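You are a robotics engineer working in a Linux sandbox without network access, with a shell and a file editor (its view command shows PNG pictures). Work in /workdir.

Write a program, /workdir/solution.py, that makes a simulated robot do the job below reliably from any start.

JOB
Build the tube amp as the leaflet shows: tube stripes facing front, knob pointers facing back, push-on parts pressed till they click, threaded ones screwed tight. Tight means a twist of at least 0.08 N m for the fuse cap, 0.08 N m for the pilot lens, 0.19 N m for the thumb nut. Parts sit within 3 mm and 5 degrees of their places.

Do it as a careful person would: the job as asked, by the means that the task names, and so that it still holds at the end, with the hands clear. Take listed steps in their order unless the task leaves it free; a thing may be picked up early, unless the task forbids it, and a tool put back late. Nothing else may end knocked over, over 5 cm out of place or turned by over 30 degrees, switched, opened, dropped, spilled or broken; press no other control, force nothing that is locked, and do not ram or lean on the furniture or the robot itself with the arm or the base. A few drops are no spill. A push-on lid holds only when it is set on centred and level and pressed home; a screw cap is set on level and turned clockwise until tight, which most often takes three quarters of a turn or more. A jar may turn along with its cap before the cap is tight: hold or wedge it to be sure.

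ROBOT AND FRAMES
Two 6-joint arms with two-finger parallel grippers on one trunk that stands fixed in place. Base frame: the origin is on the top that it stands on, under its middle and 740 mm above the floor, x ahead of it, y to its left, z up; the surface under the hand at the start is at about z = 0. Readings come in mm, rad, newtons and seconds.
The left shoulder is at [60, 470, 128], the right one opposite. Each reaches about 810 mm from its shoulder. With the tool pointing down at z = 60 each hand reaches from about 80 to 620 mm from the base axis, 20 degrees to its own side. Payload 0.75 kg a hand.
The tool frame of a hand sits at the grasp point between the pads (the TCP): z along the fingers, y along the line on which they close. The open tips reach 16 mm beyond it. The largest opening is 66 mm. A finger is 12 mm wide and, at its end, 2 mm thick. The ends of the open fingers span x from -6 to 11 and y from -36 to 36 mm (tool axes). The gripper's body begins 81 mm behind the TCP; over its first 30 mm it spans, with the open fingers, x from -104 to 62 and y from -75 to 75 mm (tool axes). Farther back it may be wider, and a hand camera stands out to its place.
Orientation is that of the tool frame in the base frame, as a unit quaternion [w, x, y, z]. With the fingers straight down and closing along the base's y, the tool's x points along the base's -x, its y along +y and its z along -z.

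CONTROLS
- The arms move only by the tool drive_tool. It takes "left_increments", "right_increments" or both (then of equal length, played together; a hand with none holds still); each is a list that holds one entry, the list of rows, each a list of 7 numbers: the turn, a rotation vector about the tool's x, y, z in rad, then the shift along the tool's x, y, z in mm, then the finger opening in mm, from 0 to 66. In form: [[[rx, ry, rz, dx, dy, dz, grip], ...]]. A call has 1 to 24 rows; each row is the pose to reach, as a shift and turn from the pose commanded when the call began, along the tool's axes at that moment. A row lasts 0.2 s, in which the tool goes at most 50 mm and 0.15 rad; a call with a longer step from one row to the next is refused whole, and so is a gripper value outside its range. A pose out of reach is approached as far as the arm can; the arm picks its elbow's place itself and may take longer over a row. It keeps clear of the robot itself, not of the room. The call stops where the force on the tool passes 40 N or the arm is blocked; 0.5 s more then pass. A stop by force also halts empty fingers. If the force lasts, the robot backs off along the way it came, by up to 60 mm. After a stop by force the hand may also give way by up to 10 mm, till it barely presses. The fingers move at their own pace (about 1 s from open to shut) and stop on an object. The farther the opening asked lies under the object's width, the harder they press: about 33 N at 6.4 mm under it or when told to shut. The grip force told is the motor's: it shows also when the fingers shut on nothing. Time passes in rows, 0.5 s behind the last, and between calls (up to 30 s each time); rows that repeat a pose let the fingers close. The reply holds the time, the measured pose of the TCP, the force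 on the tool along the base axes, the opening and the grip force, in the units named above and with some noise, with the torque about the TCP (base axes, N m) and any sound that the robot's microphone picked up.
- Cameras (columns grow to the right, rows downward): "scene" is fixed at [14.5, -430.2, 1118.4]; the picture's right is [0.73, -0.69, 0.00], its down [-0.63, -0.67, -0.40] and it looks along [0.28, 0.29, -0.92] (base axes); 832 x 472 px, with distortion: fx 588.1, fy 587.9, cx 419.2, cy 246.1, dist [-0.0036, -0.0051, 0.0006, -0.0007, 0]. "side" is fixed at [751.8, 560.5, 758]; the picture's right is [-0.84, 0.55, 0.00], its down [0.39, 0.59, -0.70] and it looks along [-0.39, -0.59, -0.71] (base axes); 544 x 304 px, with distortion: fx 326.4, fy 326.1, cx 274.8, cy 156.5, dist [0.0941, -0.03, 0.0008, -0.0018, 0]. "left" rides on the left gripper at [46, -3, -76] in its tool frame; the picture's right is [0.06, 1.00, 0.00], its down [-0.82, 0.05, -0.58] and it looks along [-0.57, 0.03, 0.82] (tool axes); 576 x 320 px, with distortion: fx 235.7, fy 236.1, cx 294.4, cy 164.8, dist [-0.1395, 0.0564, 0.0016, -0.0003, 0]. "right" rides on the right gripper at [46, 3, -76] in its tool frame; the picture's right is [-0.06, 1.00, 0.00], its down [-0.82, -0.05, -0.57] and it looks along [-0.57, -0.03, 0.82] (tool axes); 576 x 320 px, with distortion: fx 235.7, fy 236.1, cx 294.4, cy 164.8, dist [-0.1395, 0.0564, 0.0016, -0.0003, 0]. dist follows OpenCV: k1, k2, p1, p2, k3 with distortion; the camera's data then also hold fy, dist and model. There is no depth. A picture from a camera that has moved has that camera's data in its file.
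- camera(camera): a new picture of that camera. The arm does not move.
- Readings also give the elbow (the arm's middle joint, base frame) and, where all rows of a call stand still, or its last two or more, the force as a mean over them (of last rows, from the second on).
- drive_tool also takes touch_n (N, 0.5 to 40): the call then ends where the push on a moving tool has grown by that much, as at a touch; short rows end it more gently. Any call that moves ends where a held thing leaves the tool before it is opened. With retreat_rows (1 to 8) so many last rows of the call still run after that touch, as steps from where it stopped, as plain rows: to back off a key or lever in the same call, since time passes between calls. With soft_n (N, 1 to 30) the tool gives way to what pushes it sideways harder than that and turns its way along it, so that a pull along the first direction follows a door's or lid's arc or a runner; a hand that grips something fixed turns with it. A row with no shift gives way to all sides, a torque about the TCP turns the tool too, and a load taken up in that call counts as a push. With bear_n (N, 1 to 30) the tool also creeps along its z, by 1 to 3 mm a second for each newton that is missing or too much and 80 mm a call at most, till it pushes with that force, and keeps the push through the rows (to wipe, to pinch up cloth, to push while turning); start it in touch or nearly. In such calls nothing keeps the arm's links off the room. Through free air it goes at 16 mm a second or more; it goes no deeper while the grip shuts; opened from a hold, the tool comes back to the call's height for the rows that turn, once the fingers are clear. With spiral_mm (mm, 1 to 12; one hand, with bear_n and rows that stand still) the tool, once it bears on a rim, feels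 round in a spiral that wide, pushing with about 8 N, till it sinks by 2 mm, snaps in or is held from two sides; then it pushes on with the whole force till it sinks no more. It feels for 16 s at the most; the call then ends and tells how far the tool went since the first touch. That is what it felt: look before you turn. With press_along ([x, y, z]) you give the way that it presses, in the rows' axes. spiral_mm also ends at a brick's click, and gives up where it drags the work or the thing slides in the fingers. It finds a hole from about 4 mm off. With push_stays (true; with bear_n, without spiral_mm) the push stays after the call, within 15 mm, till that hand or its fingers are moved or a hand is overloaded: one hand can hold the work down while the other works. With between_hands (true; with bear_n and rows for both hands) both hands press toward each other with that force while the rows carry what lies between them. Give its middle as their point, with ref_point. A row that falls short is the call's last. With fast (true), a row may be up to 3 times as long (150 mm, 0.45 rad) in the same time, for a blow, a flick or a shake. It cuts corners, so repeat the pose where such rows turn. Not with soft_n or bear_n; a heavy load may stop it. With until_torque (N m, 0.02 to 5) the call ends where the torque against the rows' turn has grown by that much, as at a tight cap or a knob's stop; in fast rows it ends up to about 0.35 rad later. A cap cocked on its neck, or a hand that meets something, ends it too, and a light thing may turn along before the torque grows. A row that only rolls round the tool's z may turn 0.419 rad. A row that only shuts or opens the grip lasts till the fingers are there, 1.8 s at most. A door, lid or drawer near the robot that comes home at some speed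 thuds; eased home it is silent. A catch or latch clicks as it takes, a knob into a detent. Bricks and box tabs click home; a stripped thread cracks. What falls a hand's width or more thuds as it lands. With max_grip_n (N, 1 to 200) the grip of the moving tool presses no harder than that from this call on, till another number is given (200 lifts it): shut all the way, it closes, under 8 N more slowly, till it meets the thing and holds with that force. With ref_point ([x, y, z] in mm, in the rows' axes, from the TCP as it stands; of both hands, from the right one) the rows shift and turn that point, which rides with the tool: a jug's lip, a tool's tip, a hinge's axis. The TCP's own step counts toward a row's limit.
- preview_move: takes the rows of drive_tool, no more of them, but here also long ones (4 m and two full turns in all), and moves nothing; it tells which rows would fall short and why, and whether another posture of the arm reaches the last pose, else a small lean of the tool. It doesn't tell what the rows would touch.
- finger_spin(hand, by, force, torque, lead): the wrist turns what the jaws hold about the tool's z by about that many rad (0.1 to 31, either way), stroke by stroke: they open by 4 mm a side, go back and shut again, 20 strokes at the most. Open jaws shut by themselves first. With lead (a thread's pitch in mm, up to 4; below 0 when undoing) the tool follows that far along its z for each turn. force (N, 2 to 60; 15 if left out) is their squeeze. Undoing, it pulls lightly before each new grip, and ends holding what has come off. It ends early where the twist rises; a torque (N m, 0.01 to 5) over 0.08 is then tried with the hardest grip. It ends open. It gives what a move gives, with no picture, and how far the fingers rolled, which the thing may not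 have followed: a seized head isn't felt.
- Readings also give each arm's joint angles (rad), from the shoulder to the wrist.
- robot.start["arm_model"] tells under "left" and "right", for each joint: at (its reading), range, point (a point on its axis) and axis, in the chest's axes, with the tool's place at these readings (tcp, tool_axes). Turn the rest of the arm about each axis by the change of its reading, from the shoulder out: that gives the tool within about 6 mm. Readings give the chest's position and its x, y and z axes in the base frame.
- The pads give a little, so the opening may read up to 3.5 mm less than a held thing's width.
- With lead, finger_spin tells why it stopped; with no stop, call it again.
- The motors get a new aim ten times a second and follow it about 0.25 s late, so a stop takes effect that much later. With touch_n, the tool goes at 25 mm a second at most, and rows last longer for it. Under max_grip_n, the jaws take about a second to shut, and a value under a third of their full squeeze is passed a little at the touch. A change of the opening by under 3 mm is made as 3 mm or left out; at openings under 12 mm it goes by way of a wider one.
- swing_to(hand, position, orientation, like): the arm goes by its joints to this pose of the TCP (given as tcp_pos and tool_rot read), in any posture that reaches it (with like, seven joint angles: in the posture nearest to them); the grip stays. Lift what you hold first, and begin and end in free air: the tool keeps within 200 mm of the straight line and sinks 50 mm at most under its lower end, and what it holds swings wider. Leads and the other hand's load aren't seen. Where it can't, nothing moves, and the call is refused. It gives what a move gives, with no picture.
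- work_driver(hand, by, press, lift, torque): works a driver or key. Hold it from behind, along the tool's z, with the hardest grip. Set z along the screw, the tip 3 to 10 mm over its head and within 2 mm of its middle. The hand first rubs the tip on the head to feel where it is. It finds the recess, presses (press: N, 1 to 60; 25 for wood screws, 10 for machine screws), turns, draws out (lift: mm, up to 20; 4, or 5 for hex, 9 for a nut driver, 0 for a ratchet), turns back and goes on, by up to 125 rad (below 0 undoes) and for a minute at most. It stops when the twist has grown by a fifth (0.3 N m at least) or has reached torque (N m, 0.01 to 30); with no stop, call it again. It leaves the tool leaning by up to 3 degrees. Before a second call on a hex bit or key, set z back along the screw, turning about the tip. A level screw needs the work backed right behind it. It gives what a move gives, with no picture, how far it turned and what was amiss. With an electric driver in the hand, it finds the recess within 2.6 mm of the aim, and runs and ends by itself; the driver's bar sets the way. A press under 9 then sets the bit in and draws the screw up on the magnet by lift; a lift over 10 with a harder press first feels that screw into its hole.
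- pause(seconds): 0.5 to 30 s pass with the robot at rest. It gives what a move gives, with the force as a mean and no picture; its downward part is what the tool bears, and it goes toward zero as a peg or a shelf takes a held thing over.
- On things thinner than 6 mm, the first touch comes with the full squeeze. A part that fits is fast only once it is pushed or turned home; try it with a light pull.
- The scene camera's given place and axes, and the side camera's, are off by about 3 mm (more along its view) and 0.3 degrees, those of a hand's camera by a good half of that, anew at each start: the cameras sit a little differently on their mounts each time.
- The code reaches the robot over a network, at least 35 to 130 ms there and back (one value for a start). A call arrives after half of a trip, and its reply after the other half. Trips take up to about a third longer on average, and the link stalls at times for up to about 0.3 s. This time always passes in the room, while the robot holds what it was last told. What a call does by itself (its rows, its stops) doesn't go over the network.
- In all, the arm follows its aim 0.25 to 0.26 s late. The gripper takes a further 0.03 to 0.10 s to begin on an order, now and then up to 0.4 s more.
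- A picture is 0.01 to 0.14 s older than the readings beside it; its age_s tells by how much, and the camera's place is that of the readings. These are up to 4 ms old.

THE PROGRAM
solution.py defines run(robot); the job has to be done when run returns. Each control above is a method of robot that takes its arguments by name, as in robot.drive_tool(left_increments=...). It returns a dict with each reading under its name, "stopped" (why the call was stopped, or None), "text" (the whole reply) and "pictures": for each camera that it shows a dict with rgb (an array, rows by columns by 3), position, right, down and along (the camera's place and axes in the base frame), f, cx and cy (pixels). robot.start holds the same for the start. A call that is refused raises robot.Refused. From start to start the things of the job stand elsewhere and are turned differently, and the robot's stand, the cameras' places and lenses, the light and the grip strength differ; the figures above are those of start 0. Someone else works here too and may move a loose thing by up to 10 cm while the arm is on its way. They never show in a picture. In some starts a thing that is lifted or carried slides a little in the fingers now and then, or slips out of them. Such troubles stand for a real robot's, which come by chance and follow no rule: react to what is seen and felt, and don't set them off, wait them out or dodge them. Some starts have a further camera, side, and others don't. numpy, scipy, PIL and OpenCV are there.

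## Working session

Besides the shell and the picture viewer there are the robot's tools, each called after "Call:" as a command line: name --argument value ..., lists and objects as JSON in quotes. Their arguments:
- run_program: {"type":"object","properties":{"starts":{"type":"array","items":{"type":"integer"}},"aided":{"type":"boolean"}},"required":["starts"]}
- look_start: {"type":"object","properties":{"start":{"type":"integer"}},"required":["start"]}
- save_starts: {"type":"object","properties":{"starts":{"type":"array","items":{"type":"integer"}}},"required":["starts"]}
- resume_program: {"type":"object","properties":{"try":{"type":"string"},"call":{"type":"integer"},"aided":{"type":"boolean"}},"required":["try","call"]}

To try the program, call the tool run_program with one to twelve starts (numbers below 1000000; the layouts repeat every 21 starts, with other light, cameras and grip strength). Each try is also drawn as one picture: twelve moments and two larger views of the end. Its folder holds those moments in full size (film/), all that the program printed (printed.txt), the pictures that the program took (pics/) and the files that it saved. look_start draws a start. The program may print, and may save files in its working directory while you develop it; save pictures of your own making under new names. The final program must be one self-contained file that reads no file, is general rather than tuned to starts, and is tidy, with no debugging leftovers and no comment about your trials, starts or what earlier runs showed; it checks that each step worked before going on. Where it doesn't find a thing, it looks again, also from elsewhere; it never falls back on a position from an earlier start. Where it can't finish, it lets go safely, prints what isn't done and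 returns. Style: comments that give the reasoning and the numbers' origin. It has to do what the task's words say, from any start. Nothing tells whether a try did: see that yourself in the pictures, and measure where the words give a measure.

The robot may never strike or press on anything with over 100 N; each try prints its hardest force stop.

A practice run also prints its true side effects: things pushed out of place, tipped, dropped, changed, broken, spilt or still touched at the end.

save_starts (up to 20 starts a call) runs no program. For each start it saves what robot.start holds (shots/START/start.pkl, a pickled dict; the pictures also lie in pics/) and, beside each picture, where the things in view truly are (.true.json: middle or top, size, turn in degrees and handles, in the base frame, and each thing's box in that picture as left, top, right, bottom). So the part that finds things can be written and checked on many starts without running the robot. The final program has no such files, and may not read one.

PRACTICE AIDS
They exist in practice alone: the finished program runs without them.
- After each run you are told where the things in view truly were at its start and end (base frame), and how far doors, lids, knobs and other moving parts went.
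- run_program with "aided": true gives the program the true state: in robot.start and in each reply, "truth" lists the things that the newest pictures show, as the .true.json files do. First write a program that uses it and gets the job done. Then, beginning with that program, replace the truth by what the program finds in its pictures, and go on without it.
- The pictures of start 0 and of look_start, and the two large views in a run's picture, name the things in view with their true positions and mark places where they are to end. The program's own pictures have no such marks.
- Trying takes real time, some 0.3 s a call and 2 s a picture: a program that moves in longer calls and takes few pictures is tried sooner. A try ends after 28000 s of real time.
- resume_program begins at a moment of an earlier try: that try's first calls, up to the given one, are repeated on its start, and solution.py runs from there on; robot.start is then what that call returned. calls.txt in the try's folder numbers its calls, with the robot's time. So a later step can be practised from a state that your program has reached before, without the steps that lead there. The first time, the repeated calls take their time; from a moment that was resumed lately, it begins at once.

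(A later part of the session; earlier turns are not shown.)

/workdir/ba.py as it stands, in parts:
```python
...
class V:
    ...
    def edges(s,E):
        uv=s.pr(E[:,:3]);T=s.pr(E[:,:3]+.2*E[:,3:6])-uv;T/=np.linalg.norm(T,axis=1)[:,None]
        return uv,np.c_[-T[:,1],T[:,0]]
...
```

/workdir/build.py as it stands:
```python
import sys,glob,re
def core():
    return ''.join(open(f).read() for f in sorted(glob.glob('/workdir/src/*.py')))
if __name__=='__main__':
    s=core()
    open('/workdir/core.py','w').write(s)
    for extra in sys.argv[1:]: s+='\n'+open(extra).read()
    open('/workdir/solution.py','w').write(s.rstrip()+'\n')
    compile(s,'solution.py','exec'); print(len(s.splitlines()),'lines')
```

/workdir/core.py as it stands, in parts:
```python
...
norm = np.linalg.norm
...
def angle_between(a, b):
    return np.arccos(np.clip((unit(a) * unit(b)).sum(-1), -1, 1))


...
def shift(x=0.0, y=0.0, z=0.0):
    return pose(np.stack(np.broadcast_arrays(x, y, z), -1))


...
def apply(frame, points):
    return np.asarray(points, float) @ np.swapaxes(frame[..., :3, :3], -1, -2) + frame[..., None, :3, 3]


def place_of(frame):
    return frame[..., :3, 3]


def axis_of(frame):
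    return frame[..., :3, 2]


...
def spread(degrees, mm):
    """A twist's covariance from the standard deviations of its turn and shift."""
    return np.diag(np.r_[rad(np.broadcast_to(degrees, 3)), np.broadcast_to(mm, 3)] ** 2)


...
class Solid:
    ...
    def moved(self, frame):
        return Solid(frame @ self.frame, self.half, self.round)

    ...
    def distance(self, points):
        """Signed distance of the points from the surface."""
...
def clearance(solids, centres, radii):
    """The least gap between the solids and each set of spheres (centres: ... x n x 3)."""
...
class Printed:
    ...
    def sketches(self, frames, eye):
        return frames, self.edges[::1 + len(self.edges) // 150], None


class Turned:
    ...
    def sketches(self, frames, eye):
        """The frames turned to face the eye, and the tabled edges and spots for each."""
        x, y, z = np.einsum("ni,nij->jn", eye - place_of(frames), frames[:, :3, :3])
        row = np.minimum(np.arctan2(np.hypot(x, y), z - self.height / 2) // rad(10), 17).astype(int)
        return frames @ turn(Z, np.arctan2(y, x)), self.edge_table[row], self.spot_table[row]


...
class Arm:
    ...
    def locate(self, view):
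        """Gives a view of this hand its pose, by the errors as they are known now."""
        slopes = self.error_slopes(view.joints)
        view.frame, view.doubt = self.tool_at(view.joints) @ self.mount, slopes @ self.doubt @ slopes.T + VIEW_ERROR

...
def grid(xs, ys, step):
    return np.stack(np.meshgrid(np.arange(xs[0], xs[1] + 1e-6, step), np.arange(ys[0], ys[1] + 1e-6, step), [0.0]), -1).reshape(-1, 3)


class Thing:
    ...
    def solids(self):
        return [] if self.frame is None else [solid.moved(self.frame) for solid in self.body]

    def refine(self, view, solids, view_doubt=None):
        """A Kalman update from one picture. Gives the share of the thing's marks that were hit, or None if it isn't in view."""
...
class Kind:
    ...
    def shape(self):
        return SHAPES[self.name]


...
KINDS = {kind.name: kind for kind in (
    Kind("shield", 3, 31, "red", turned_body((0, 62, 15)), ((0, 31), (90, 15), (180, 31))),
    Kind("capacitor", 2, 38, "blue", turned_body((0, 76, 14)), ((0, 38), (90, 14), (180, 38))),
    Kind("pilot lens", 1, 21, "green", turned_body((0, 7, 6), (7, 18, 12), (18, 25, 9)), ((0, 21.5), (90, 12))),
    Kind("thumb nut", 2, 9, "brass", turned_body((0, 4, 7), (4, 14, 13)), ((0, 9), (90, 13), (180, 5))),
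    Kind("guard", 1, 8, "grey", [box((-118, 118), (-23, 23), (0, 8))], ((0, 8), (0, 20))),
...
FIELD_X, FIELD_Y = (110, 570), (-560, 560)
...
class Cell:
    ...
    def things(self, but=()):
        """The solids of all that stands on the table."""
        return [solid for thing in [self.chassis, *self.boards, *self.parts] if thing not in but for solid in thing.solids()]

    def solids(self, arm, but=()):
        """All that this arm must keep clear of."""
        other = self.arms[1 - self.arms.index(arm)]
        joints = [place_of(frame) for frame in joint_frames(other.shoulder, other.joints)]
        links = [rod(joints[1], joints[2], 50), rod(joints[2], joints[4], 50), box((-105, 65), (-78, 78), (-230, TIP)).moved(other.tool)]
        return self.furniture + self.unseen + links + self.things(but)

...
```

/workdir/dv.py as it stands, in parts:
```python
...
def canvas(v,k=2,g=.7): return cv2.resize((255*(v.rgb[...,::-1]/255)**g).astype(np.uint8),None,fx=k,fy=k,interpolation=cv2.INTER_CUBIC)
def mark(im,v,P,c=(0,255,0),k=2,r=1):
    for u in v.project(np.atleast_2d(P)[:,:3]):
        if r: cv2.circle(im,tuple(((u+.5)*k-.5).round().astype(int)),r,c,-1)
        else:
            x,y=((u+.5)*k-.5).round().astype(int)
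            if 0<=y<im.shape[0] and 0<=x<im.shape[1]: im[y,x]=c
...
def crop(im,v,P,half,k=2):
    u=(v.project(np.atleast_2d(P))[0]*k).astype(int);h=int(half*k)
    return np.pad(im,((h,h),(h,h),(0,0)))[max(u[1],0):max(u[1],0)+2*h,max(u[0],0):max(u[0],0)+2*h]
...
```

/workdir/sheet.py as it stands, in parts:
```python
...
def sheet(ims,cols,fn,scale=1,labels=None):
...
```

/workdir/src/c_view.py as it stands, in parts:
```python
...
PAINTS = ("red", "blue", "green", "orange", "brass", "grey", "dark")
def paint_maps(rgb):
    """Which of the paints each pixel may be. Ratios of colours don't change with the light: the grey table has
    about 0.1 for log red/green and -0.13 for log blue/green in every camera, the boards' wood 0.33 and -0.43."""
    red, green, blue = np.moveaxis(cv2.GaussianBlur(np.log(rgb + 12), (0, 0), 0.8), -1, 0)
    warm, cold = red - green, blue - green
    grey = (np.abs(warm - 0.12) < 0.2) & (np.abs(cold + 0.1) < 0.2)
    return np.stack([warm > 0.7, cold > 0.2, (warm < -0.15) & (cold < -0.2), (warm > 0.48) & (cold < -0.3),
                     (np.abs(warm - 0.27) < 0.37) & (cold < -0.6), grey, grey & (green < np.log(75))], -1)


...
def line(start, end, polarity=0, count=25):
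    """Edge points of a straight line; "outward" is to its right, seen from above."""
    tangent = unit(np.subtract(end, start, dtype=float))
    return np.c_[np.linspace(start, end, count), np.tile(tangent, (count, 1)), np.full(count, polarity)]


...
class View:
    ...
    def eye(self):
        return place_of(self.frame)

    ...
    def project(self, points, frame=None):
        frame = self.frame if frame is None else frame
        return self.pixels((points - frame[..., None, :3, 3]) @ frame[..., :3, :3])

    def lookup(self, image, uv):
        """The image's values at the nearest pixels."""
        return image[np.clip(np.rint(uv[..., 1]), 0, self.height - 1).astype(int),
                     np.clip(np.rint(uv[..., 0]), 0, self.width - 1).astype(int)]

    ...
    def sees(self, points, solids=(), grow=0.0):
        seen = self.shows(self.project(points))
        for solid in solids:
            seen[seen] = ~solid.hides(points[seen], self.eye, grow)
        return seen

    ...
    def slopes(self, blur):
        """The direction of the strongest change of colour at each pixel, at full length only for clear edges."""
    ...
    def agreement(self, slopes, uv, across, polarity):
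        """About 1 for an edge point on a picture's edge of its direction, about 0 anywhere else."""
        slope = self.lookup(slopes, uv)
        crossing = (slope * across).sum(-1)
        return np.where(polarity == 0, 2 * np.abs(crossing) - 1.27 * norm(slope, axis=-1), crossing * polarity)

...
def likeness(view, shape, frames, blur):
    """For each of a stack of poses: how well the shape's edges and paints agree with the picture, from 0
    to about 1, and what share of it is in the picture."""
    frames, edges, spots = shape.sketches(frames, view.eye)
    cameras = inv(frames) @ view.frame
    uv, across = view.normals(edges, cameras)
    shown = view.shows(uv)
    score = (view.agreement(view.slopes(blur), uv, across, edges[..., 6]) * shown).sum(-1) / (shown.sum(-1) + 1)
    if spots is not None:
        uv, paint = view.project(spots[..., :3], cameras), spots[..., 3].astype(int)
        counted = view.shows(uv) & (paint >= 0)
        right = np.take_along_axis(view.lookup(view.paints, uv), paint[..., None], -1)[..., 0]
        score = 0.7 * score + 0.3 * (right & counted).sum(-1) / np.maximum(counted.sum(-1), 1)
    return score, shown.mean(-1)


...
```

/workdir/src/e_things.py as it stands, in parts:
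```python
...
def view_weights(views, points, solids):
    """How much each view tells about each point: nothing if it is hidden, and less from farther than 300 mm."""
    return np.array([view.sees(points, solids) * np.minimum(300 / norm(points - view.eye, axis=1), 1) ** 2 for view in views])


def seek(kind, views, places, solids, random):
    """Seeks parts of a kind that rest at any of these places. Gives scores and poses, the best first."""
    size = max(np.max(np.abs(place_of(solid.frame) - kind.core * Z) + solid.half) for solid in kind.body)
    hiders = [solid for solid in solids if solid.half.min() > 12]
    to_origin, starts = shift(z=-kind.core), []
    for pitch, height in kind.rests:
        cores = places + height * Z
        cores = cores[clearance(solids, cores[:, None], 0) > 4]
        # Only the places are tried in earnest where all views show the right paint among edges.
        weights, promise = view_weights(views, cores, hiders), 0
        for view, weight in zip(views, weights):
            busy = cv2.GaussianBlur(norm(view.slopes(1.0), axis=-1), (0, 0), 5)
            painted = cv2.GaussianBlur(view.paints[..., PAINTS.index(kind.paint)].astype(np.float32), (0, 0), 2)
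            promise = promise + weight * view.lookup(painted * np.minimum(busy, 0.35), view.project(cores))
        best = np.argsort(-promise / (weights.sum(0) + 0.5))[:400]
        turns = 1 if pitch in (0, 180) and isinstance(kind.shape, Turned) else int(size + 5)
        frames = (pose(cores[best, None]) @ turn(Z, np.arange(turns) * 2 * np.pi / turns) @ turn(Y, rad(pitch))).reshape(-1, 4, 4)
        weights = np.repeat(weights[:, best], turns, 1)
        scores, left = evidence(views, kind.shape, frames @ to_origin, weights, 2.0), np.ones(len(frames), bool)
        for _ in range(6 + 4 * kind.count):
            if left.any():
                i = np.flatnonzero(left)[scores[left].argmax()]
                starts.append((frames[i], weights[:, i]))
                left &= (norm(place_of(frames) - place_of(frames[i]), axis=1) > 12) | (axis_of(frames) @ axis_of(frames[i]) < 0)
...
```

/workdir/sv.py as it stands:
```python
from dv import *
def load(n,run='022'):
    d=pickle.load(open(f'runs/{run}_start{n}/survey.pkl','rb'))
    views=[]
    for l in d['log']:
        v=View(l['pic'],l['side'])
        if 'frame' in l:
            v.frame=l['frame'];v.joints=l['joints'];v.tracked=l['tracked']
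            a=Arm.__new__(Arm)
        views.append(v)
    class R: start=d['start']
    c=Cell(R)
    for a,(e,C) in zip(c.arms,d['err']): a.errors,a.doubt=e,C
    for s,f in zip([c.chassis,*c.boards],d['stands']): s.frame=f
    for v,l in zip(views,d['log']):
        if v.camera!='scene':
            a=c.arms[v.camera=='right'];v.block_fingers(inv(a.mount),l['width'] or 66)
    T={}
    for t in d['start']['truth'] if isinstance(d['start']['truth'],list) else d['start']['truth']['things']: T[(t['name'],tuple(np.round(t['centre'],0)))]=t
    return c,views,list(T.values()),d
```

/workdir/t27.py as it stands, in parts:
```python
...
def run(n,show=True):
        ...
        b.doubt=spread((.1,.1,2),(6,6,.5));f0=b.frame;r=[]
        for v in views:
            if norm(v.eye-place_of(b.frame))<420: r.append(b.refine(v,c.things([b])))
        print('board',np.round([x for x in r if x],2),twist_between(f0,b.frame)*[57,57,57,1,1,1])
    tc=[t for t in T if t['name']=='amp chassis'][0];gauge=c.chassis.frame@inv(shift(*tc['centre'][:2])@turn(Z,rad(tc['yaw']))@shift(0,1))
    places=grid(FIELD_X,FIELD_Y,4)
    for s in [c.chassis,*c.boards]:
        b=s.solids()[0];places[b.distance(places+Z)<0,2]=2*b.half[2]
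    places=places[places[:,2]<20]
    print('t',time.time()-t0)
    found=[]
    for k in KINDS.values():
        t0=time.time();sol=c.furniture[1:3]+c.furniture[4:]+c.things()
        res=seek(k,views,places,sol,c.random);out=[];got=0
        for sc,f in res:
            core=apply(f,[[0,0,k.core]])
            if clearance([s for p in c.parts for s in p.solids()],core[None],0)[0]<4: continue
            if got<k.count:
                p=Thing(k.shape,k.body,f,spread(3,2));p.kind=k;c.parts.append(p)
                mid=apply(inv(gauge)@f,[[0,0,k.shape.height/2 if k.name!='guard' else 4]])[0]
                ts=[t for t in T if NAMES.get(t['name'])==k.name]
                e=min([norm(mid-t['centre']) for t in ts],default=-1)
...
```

View /workdir/v/a.png

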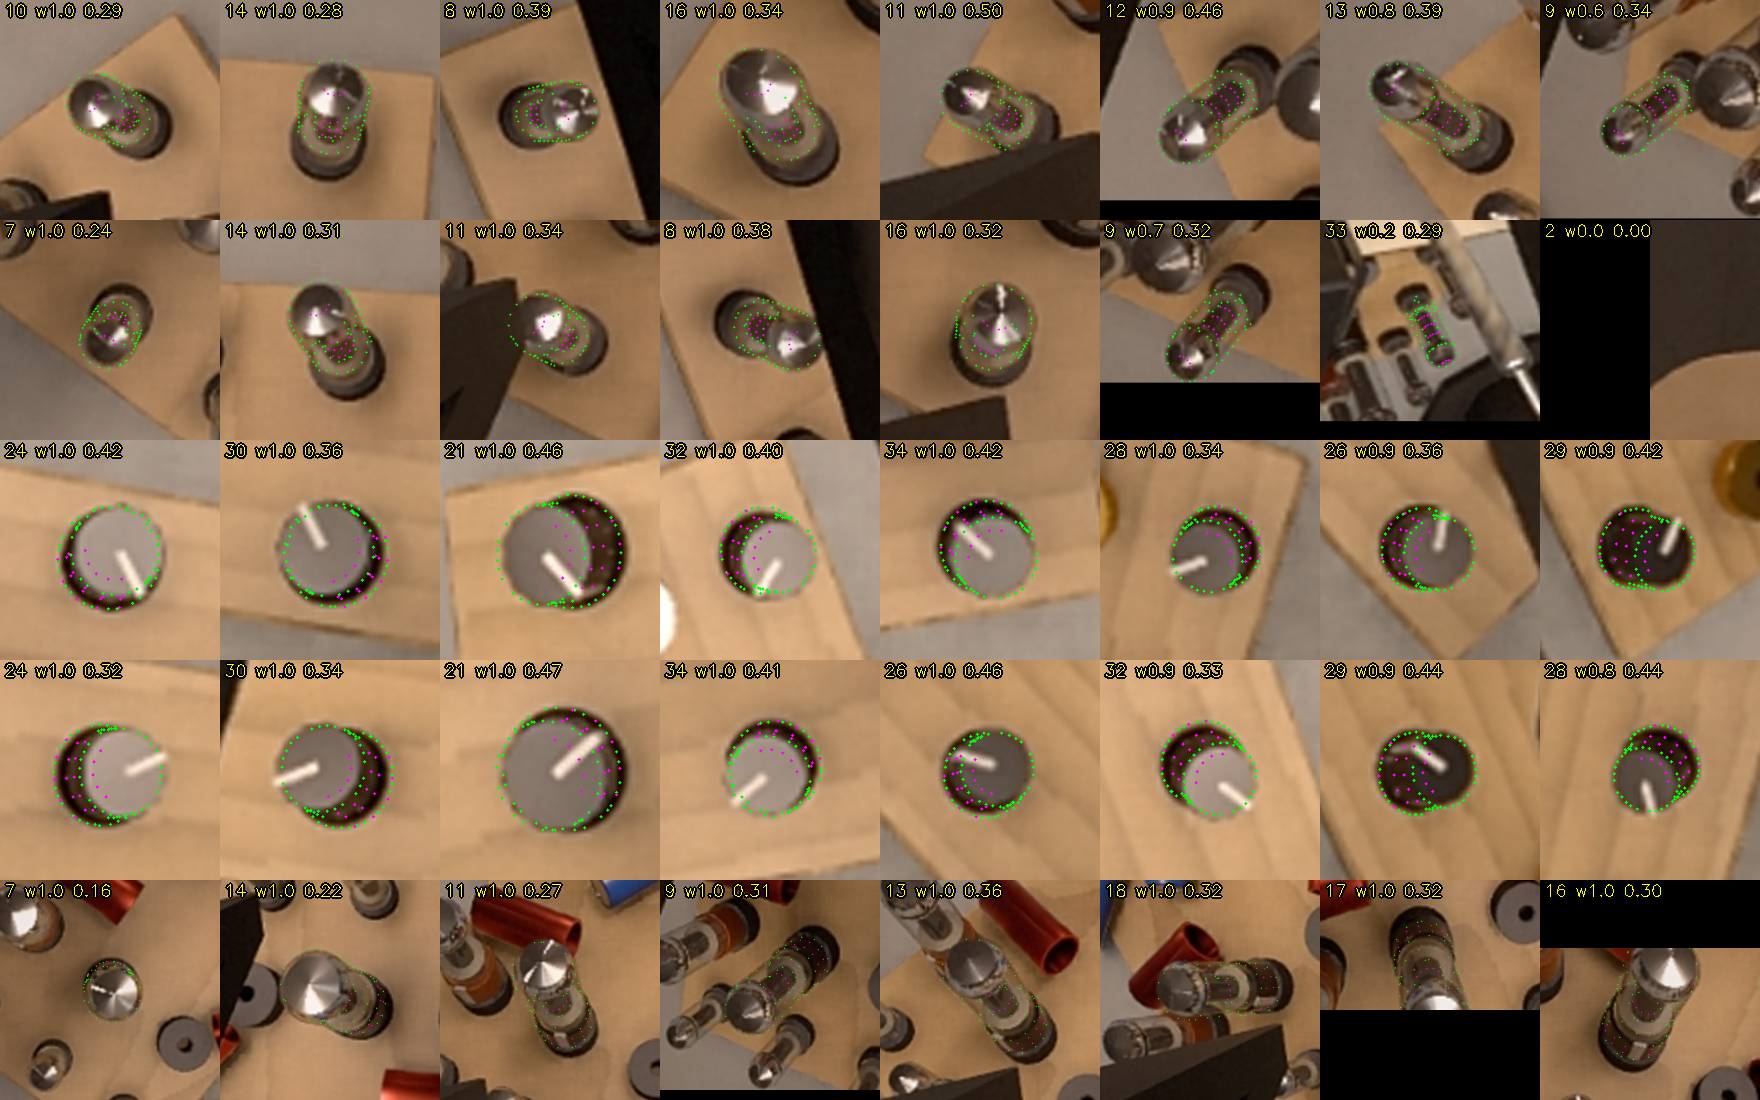

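```bash
cd /workdir && python3 - <<'E'
s=open('src/c_view.py').read()
s=s.replace('''    grey = (np.abs(warm - 0.12) < 0.2) & (np.abs(cold + 0.1) < 0.2)
''','''    grey, dark = (warm < 0.45) & (np.abs(cold + 0.1) < 0.21), (warm < 0.6) & (cold < 0.1) & (green < np.log(65))
''').replace("grey, grey & (green < np.log(75))], -1)","grey, dark], -1)")
s=s.replace("2 * np.abs(crossing) - 1.27 * norm(slope, axis=-1)","2.75 * np.abs(crossing) - 1.75 * norm(slope, axis=-1)")
s=s.replace("score = 0.7 * score + 0.3 * (right","score = 0.75 * score + 0.25 * (right")
open('src/c_view.py','w').write(s)
s=open('src/e_things.py').read()
a=s.index('def seek');b=s.index("        turns = 1 if")
s=s[:a]+'''def seek(kind, views, places, solids, random):
    """Seeks parts of a kind that rest at any of these places. Gives scores and poses, the best first."""
    size = max(np.max(np.abs(place_of(solid.frame) - kind.core * Z) + solid.half) for solid in kind.body)
    hiders = [solid for solid in solids if solid.half.min() > 12]
    # Only those places are tried in earnest where all views show the right paint among edges.
    signs = [cv2.GaussianBlur(view.paints[..., PAINTS.index(kind.paint)].astype(np.float32), (0, 0), 2) ** 2
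             * np.sqrt(cv2.GaussianBlur(norm(view.slopes(2.0), axis=-1) ** 2, (0, 0), 6)) for view in views]
    to_origin, starts = shift(z=-kind.core), []
    for pitch, height in kind.rests:
        cores = places + height * Z
        cores = cores[clearance(solids, cores[:, None], 0) > 4]
        weights = view_weights(views, cores, hiders)
        promise = sum(weight * view.lookup(sign, view.project(cores)) for view, weight, sign in zip(views, weights, signs))
        best = np.argsort(-promise / (weights.sum(0) + 0.5))[:400 if size < 100 else 100]
'''+s[b:]
open('src/e_things.py','w').write(s)
s=open('t27.py').read()
s=s.replace("places=places[places[:,2]<20]","places=places[(places[:,2]<20)&(clearance(c.furniture[1:],places[:,None]+5*Z,0)>8)]")
s=s.replace("res=seek(k,views,places,sol,c.random);","res=sorted([r for sd,sg in(('left',1),('right',-1)) for r in seek(k,[v for v in views if v.camera==sd and norm(v.eye[:2]-[330,sg*300])<400],places[places[:,1]*sg>0],sol,c.random)],key=lambda r:-r[0]);")
open('t27.py','w').write(s)
E
python3 build.py; (python3 t27.py 2 6 > v/o1.txt &  python3 t27.py 4 13 >v/o2.txt; wait); cat v/o1.txt v/o2.txt | grep -v board
```

```text
1128 lines
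start 2
t 1.3360562324523926
  shield      7.2s 0.78(e0.7,90) 0.73(e1.3,88) 0.73(e1.2,93) | next 0.33 at [404. 187.  42.]
  capacitor   6.0s 0.81(e2.7,92) 0.78(e1.7,90) | next 0.30 at [441. 310.  43.]
  pilot lens  3.0s 0.60(e-1.0,86) | next 0.41 at [ 363. -317.   29.]
  thumb nut   4.1s 0.78(e-1.0,176) 0.78(e-1.0,2) | next 0.55 at [ 305. -319.   13.]
  guard       9.2s 0.65(e3.0,1) | next 0.12 at [304. 193.  31.]
  rectifier   6.0s 0.58(e1.0,1) | next 0.43 at [307. 253.  67.]
  power tube  6.7s 0.64(e1.4,2) 0.46(e1.5,90) | next 0.31 at [243. 192.  67.]
  small tube  4.3s 0.50(e1.7,3) 0.49(e2.0,1) 0.39(e74.4,5) | next 0.37 at [395. 117.   9.]
  knob        4.4s 0.69(e4.8,2) 0.68(e2.8,2) 0.68(e2.7,7) | next 0.47 at [ 233. -460.   15.]
  fuse cap    4.7s 0.46(e-1.0,3) | next 0.42 at [ 491. -358.   12.]
start 6
t 1.426140308380127
  shield      5.9s 0.73(e3.1,88) 0.70(e2.0,89) 0.66(e3.7,89) | next 0.34 at [409. 126.  33.]
  capacitor   5.3s 0.77(e2.0,93) 0.73(e3.2,93) | next 0.32 at [452. 289.  43.]
  pilot lens  2.9s 0.52(e-1.0,89) | next 0.24 at [407. 557.  18.]
  thumb nut   3.6s 0.73(e-1.0,4) 0.70(e-1.0,177) | next 0.49 at [ 246. -327.   11.]
  guard       7.6s 0.47(e8.0,1) | next 0.15 at [315. 120.  24.]
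  rectifier   5.4s 0.45(e2.5,0) | next 0.42 at [310. 183.  68.]
  power tube  5.8s 0.60(e1.8,1) 0.58(e0.7,0) | next 0.29 at [207. 554.  60.]
  small tube  4.1s 0.63(e1.5,1) 0.57(e1.6,2) 0.55(e1.9,3) | next 0.44 at [345. 111.  10.]
  knob        3.9s 0.72(e2.0,2) 0.71(e2.5,6) 0.69(e1.8,3) | next 0.46 at [ 323. -257.   11.]
  fuse cap    4.3s 0.43(e-1.0,2) | next 0.40 at [ 465. -378.   19.]
start 4
t 1.3915746212005615
  shield      6.6s 0.79(e4.0,0) 0.76(e3.4,1) 0.69(e2.3,92) | next 0.31 at [298. 533.  33.]
  capacitor   5.5s 0.81(e5.2,90) 0.62(e3.2,1) | next 0.43 at [397. 315.  45.]
  pilot lens  3.0s 0.49(e-1.0,88) | next 0.21 at [177.  26.  11.]
  thumb nut   3.9s 0.78(e-1.0,170) 0.76(e-1.0,11) | next 0.52 at [ 306. -328.   10.]
  guard       7.8s 0.52(e7.4,1) | next 0.14 at [293. 319.  28.]
  rectifier   5.3s 0.50(e5.4,92) | next 0.42 at [292. 249.  67.]
  power tube  6.0s 0.59(e1.8,3) 0.59(e3.0,2) | next 0.29 at [221. 189.  68.]
  small tube  4.1s 0.57(e3.0,3) 0.55(e3.6,4) 0.44(e551.6,3) | next 0.41 at [194. 104.  11.]
  knob        4.0s 0.75(e1.5,5) 0.74(e1.6,0) 0.72(e1.7,5) | next 0.51 at [ 485. -296.    7.]
  fuse cap    4.2s 0.52(e-1.0,178) | next 0.48 at [299. 310.  33.]
start 13
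t 1.4139556884765625
  shield      7.6s 0.77(e1.2,0) 0.67(e1.2,90) 0.60(e4.5,96) | next 0.33 at [371. 136.  35.]
  capacitor   6.1s 0.75(e1.2,90) 0.74(e3.6,90) | next 0.29 at [442. 284.  44.]
  pilot lens  3.0s 0.79(e-1.0,3) | next 0.23 at [226.  32.  10.]
  thumb nut   4.0s 0.78(e-1.0,6) 0.77(e-1.0,7) | next 0.54 at [ 252. -323.    8.]
  guard       8.8s 0.65(e2.9,1) | next 0.19 at [ 294. -456.   13.]
  rectifier   5.2s 0.49(e2.0,1) | next 0.43 at [315. 251.  64.]
  power tube  6.1s 0.61(e2.0,1) 0.60(e1.1,1) | next 0.34 at [ 251. -443.   60.]
  small tube  4.3s 0.45(e508.8,5) 0.41(e156.8,6) 0.40(e400.8,89) | next 0.39 at [219. -23.  12.]
  knob        4.0s 0.72(e1.8,3) 0.70(e1.3,7) 0.63(e77.5,2) | next 0.48 at [ 278. -442.   15.]
  fuse cap    4.5s 0.49(e-1.0,1) | next 0.48 at [253. 249.  36.]
```

```bash
cd /workdir && cat > t29.py <<'E'
from t27 import *
ims=[];lab=[];out={}
for n in map(int,sys.argv[2:]):
    c,views,T,d=load(n);views=[v for v in views[1:] if v.camera=='right']
    for v in views: c.arms[1].locate(v)
    b=c.boards[1];b.doubt=spread((.1,.1,2),(6,6,.5))
    for v in views:
        if norm(v.eye-place_of(b.frame))<420: b.refine(v,c.things([b]))
    places=grid(FIELD_X,(-560,0),4)
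    for s in [c.chassis,*c.boards]:
        b=s.solids()[0];places[b.distance(places+Z)<0,2]=2*b.half[2]
    places=places[(places[:,2]<20)&(clearance(c.furniture[1:],places[:,None]+5*Z,0)>8)]
    sol=c.furniture[1:3]+c.furniture[4:]+c.things()
    for name in('guard','thumb nut','pilot lens','knob'):
        k=KINDS[name];got=0
        for sc,f in seek(k,views,places,sol,c.random):
            if got<k.count and clearance(sol,apply(f,[[0,0,k.core]])[None],0)[0]>4: sol=sol+[s.moved(f) for s in k.body];got+=1
    k=KINDS['fuse cap'];res=seek(k,views,places,sol,c.random);got=[]
    for sc,f in res:
        core=apply(f,[[0,0,k.core]])
        if any(norm(core-g)<15 for g in got): continue
        got.append(core);w=view_weights(views,core,[s for s in sol if s.half.min()>12]);print(n,round(sc,2),core.round(),round(np.degrees(angle_between(axis_of(f),Z))))
        w=w[:,0]/[norm(v.eye-core) for v in views]
        for i in np.argsort(-w)[:3]:
            v=views[i];fr,e,sp=k.shape.sketches(f[None],v.eye);e=e.reshape(-1,7)
            im=canvas(v,4,.8);mark(im,v,apply(fr[0],e[:,:3]),k=4,r=0);ims.append(crop(im,v,core,26,4));lab.append(f"{n} {sc:.2f}")
        if len(got)==3: break
sheet(ims,9,sys.argv[1],1,lab)
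E
(python3 t29.py v/b.png 1 2 4 6 7 >v/o1.txt & python3 t29.py v/c.png 12 13 14 18 > v/o2.txt; wait); cat v/o1.txt v/o2.txt; python3 -c "
import cv2,numpy as np
cv2.imwrite('v/a.png',np.vstack([cv2.imread(f'v/{x}.png') for x in 'bc']))"
```

```text
1 0.42 [[ 299. -456.   33.]] 3
1 0.4 [[ 454. -458.   36.]] 1
1 0.4 [[ 451. -441.   37.]] 6
2 0.43 [[ 491. -359.   13.]] 91
2 0.41 [[ 301. -435.   37.]] 3
2 0.38 [[ 331. -446.   32.]] 4
4 0.52 [[ 486. -296.    5.]] 178
4 0.4 [[ 345. -444.   38.]] 6
4 0.39 [[ 371. -443.   38.]] 3
6 0.46 [[ 236. -462.   31.]] 3
6 0.42 [[ 235. -446.   32.]] 7
6 0.4 [[ 465. -377.   19.]] 91
7 0.46 [[ 382. -368.   20.]] 90
7 0.43 [[ 494. -395.    5.]] 174
7 0.43 [[ 492. -393.   29.]] 4
12 0.47 [[ 408. -322.   19.]] 94
12 0.4 [[ 353. -460.   40.]] 3
12 0.4 [[ 389. -456.   36.]] 4
13 0.47 [[ 255. -322.   24.]] 3
13 0.41 [[ 438. -323.   18.]] 91
13 0.41 [[ 284. -439.   37.]] 3
14 0.48 [[ 347. -394.   22.]] 87
14 0.42 [[ 233. -459.   34.]] 5
14 0.4 [[ 302. -458.   32.]] 2
18 0.44 [[ 376. -409.   20.]] 89
18 0.43 [[ 247. -461.   33.]] 5
18 0.41 [[ 315. -446.   33.]] 5
```

View /workdir/v/a.png

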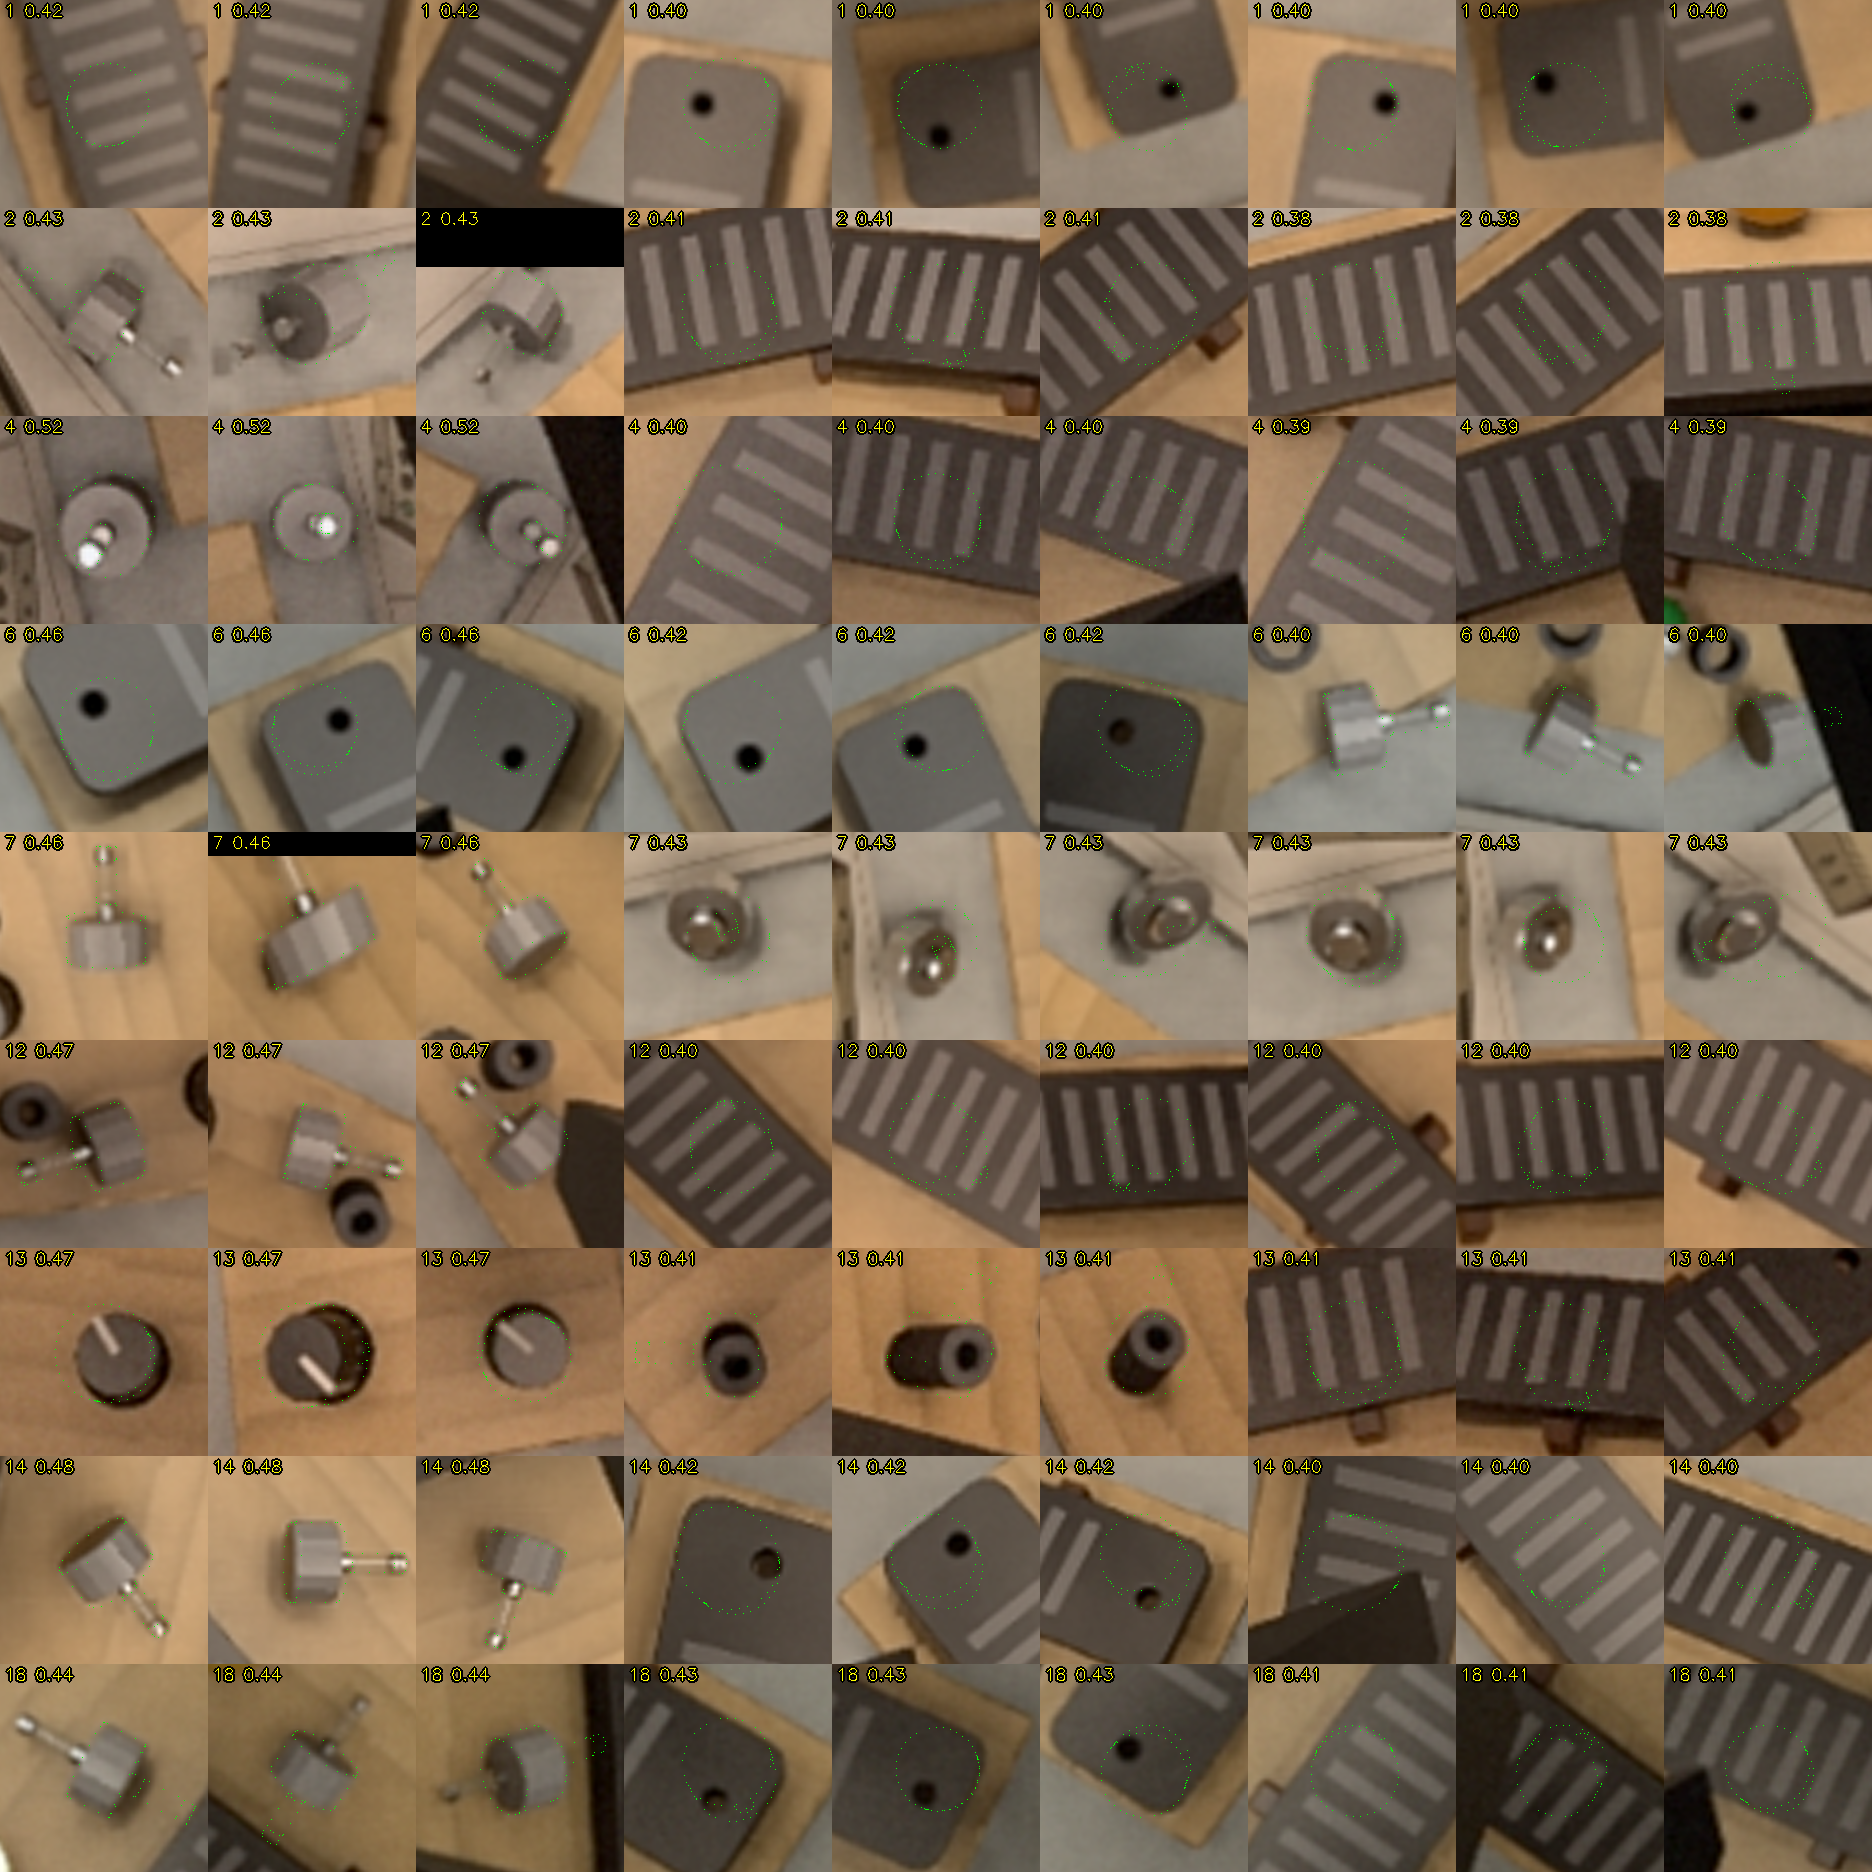

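```bash
cd /workdir && cat > t30.py <<'E'
from sv import *
names=set();ims=[]
def ortho(c,views,xs,ys,z,k=2):
    P=np.stack(np.meshgrid(np.arange(xs[1],xs[0],-1/k),np.arange(ys[1],ys[0],-1/k),indexing='ij'),-1);P=np.concatenate([P,np.full(P.shape[:2]+(1,),z)],-1).reshape(-1,3)
    best=np.zeros(len(P));out=np.zeros((len(P),3),np.float32);sol=[s for s in c.things() if s.half.min()>12]
    for v in views:
        d=v.eye-P;w=v.sees(P,sol)*(d[:,2]/norm(d,axis=1))**6/norm(d,axis=1);uv=v.project(P).astype(np.float32).reshape((xs[1]-xs[0])*k,-1,2)
        col=cv2.remap(v.rgb,uv[...,0],uv[...,1],cv2.INTER_LINEAR).reshape(-1,3);m=w>best;out[m]=col[m];best[m]=w[m]
    return (255*(out.reshape((xs[1]-xs[0])*k,-1,3)[...,::-1]/255)**.75).astype(np.uint8)
if __name__=='__main__':
  for n in (1,2,4,6,7,12,13,14,18):
    c,views,T,d=load(n)
    for l in d['log']: names|={t['name'] for t in l['truth'] or []}
    im=ortho(c,[v for v in views if v.camera=='right'],(170,560),(-540,-230),10)
    cv2.line(im,(0,(560-508-6)*2),(30,(560-508-6)*2),(0,255,0),1);ims.append(im)
  print(names);sheet(ims,3,'v/a.png',.85,(1,2,4,6,7,12,13,14,18))
E
python3 t30.py
```

```text
{'small tube', 'tube guard', 'tube shield', 'amp knob', 'amp chassis', 'filter capacitor', 'rectifier tube', 'power tube'}
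```

View /workdir/v/a.png

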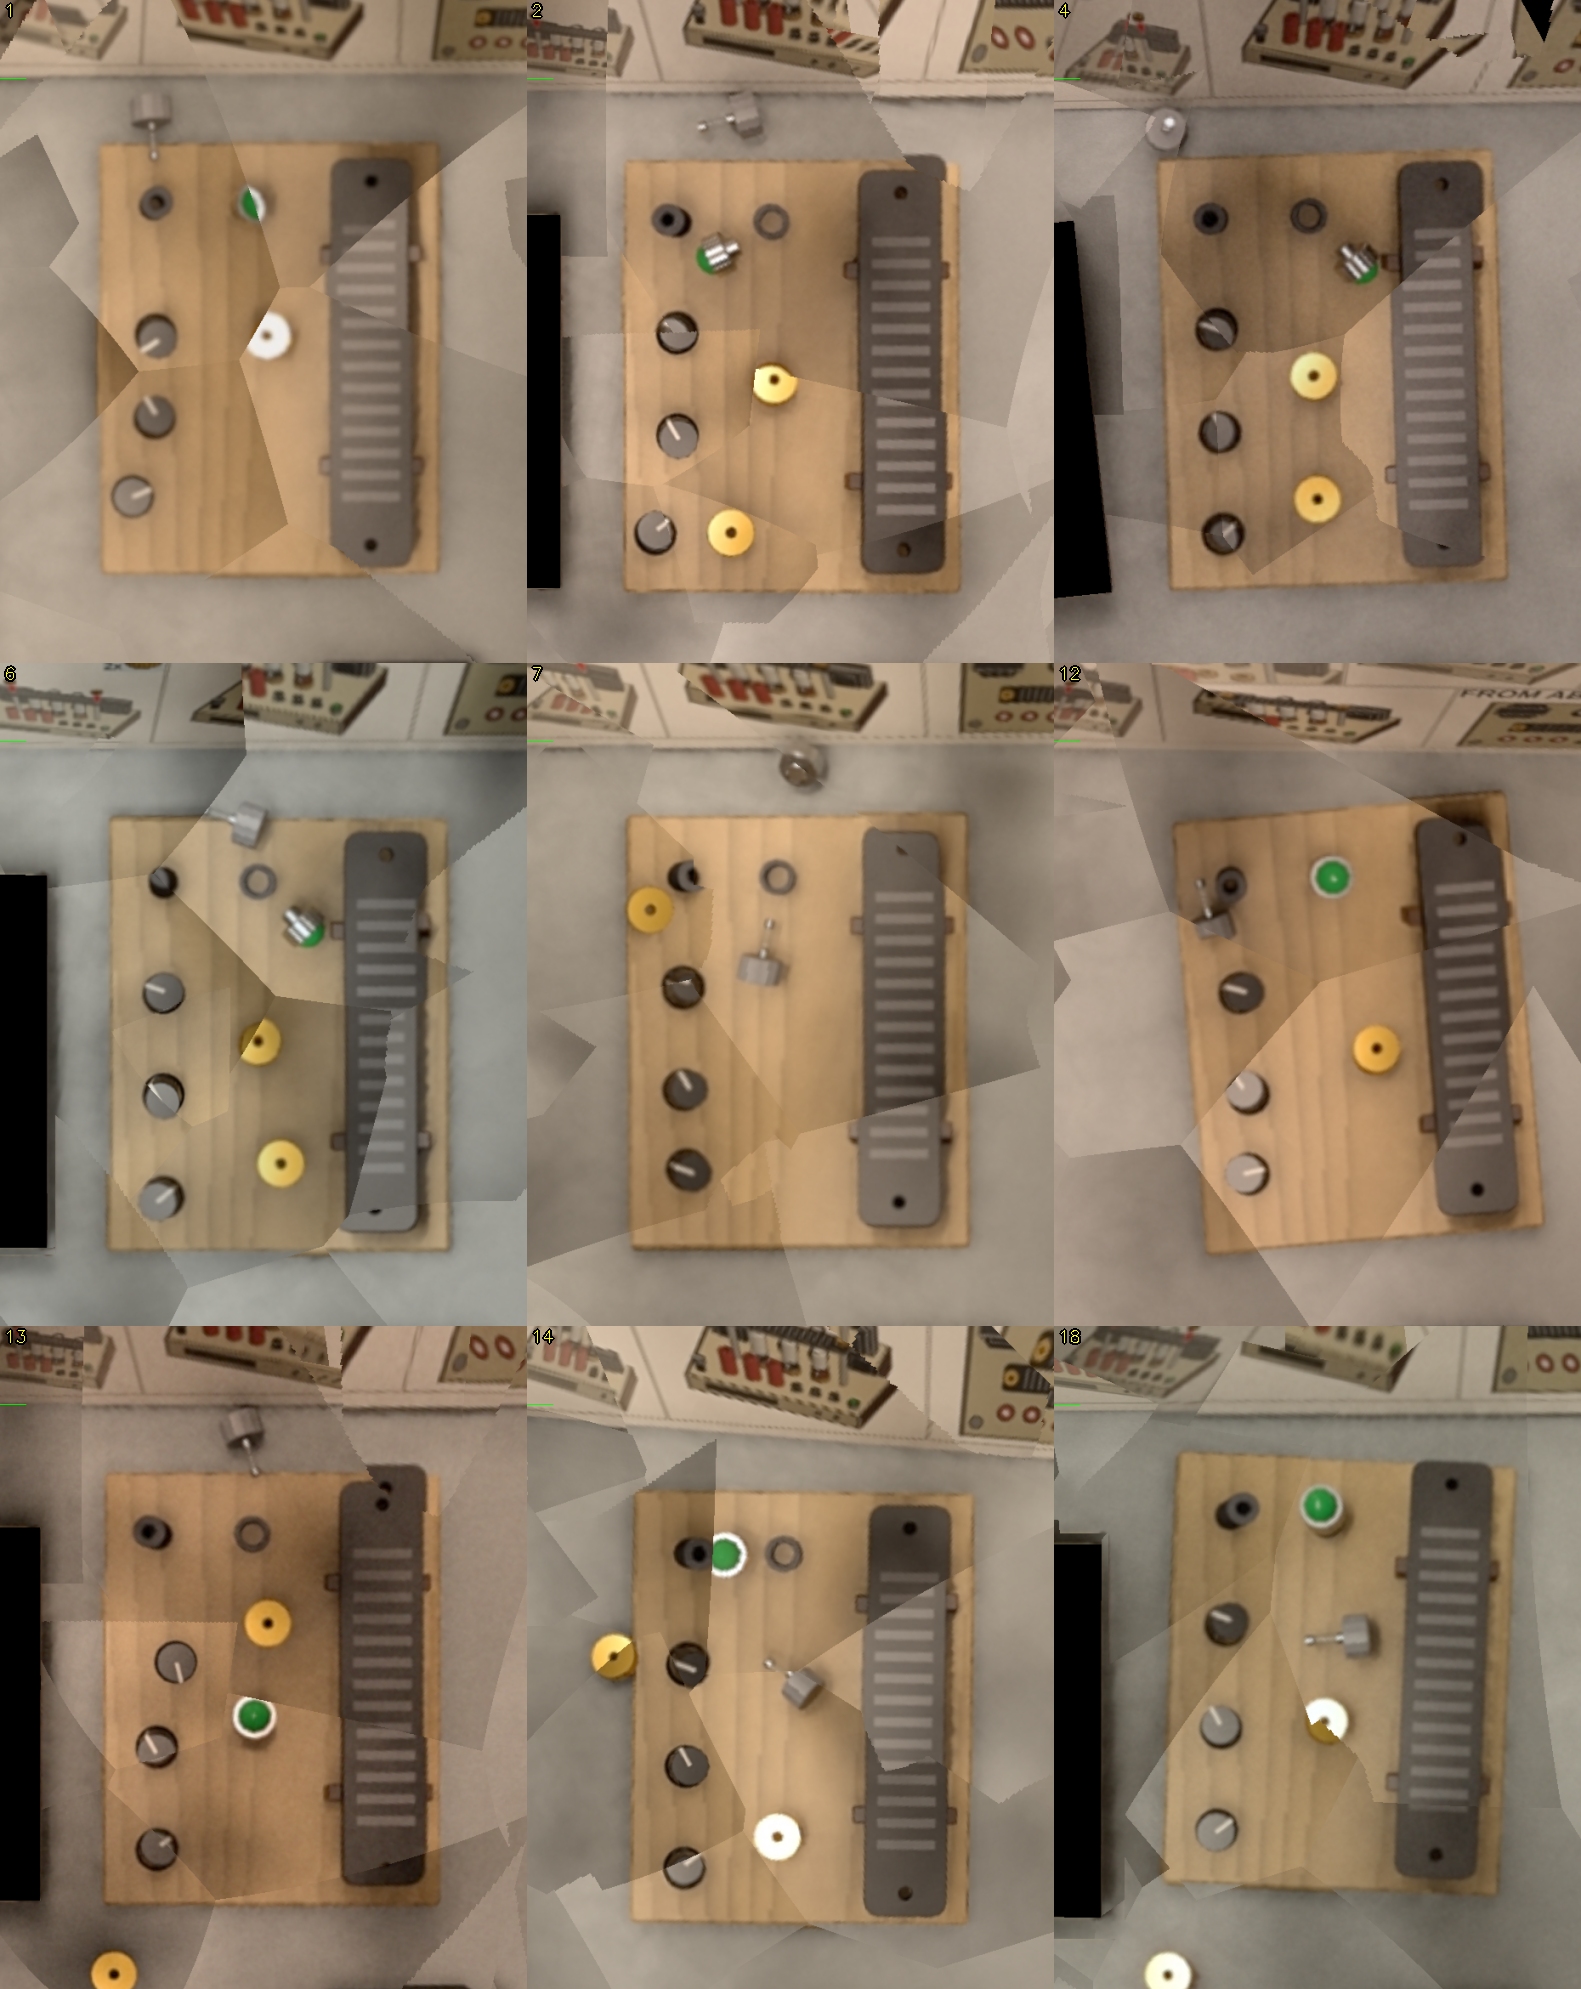

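```bash
cd /workdir && cat > t31.py <<'E'
from t30 import *
ims=[]
for n in (1,7,12,14):
    c,views,T,d=load(n)
    ims.append(ortho(c,views[1:],(-40,620),(-660,660),10,1))
sheet(ims,2,'v/a.png',.72,(1,7,12,14))
E
python3 t31.py
```

```text
(no output)
```

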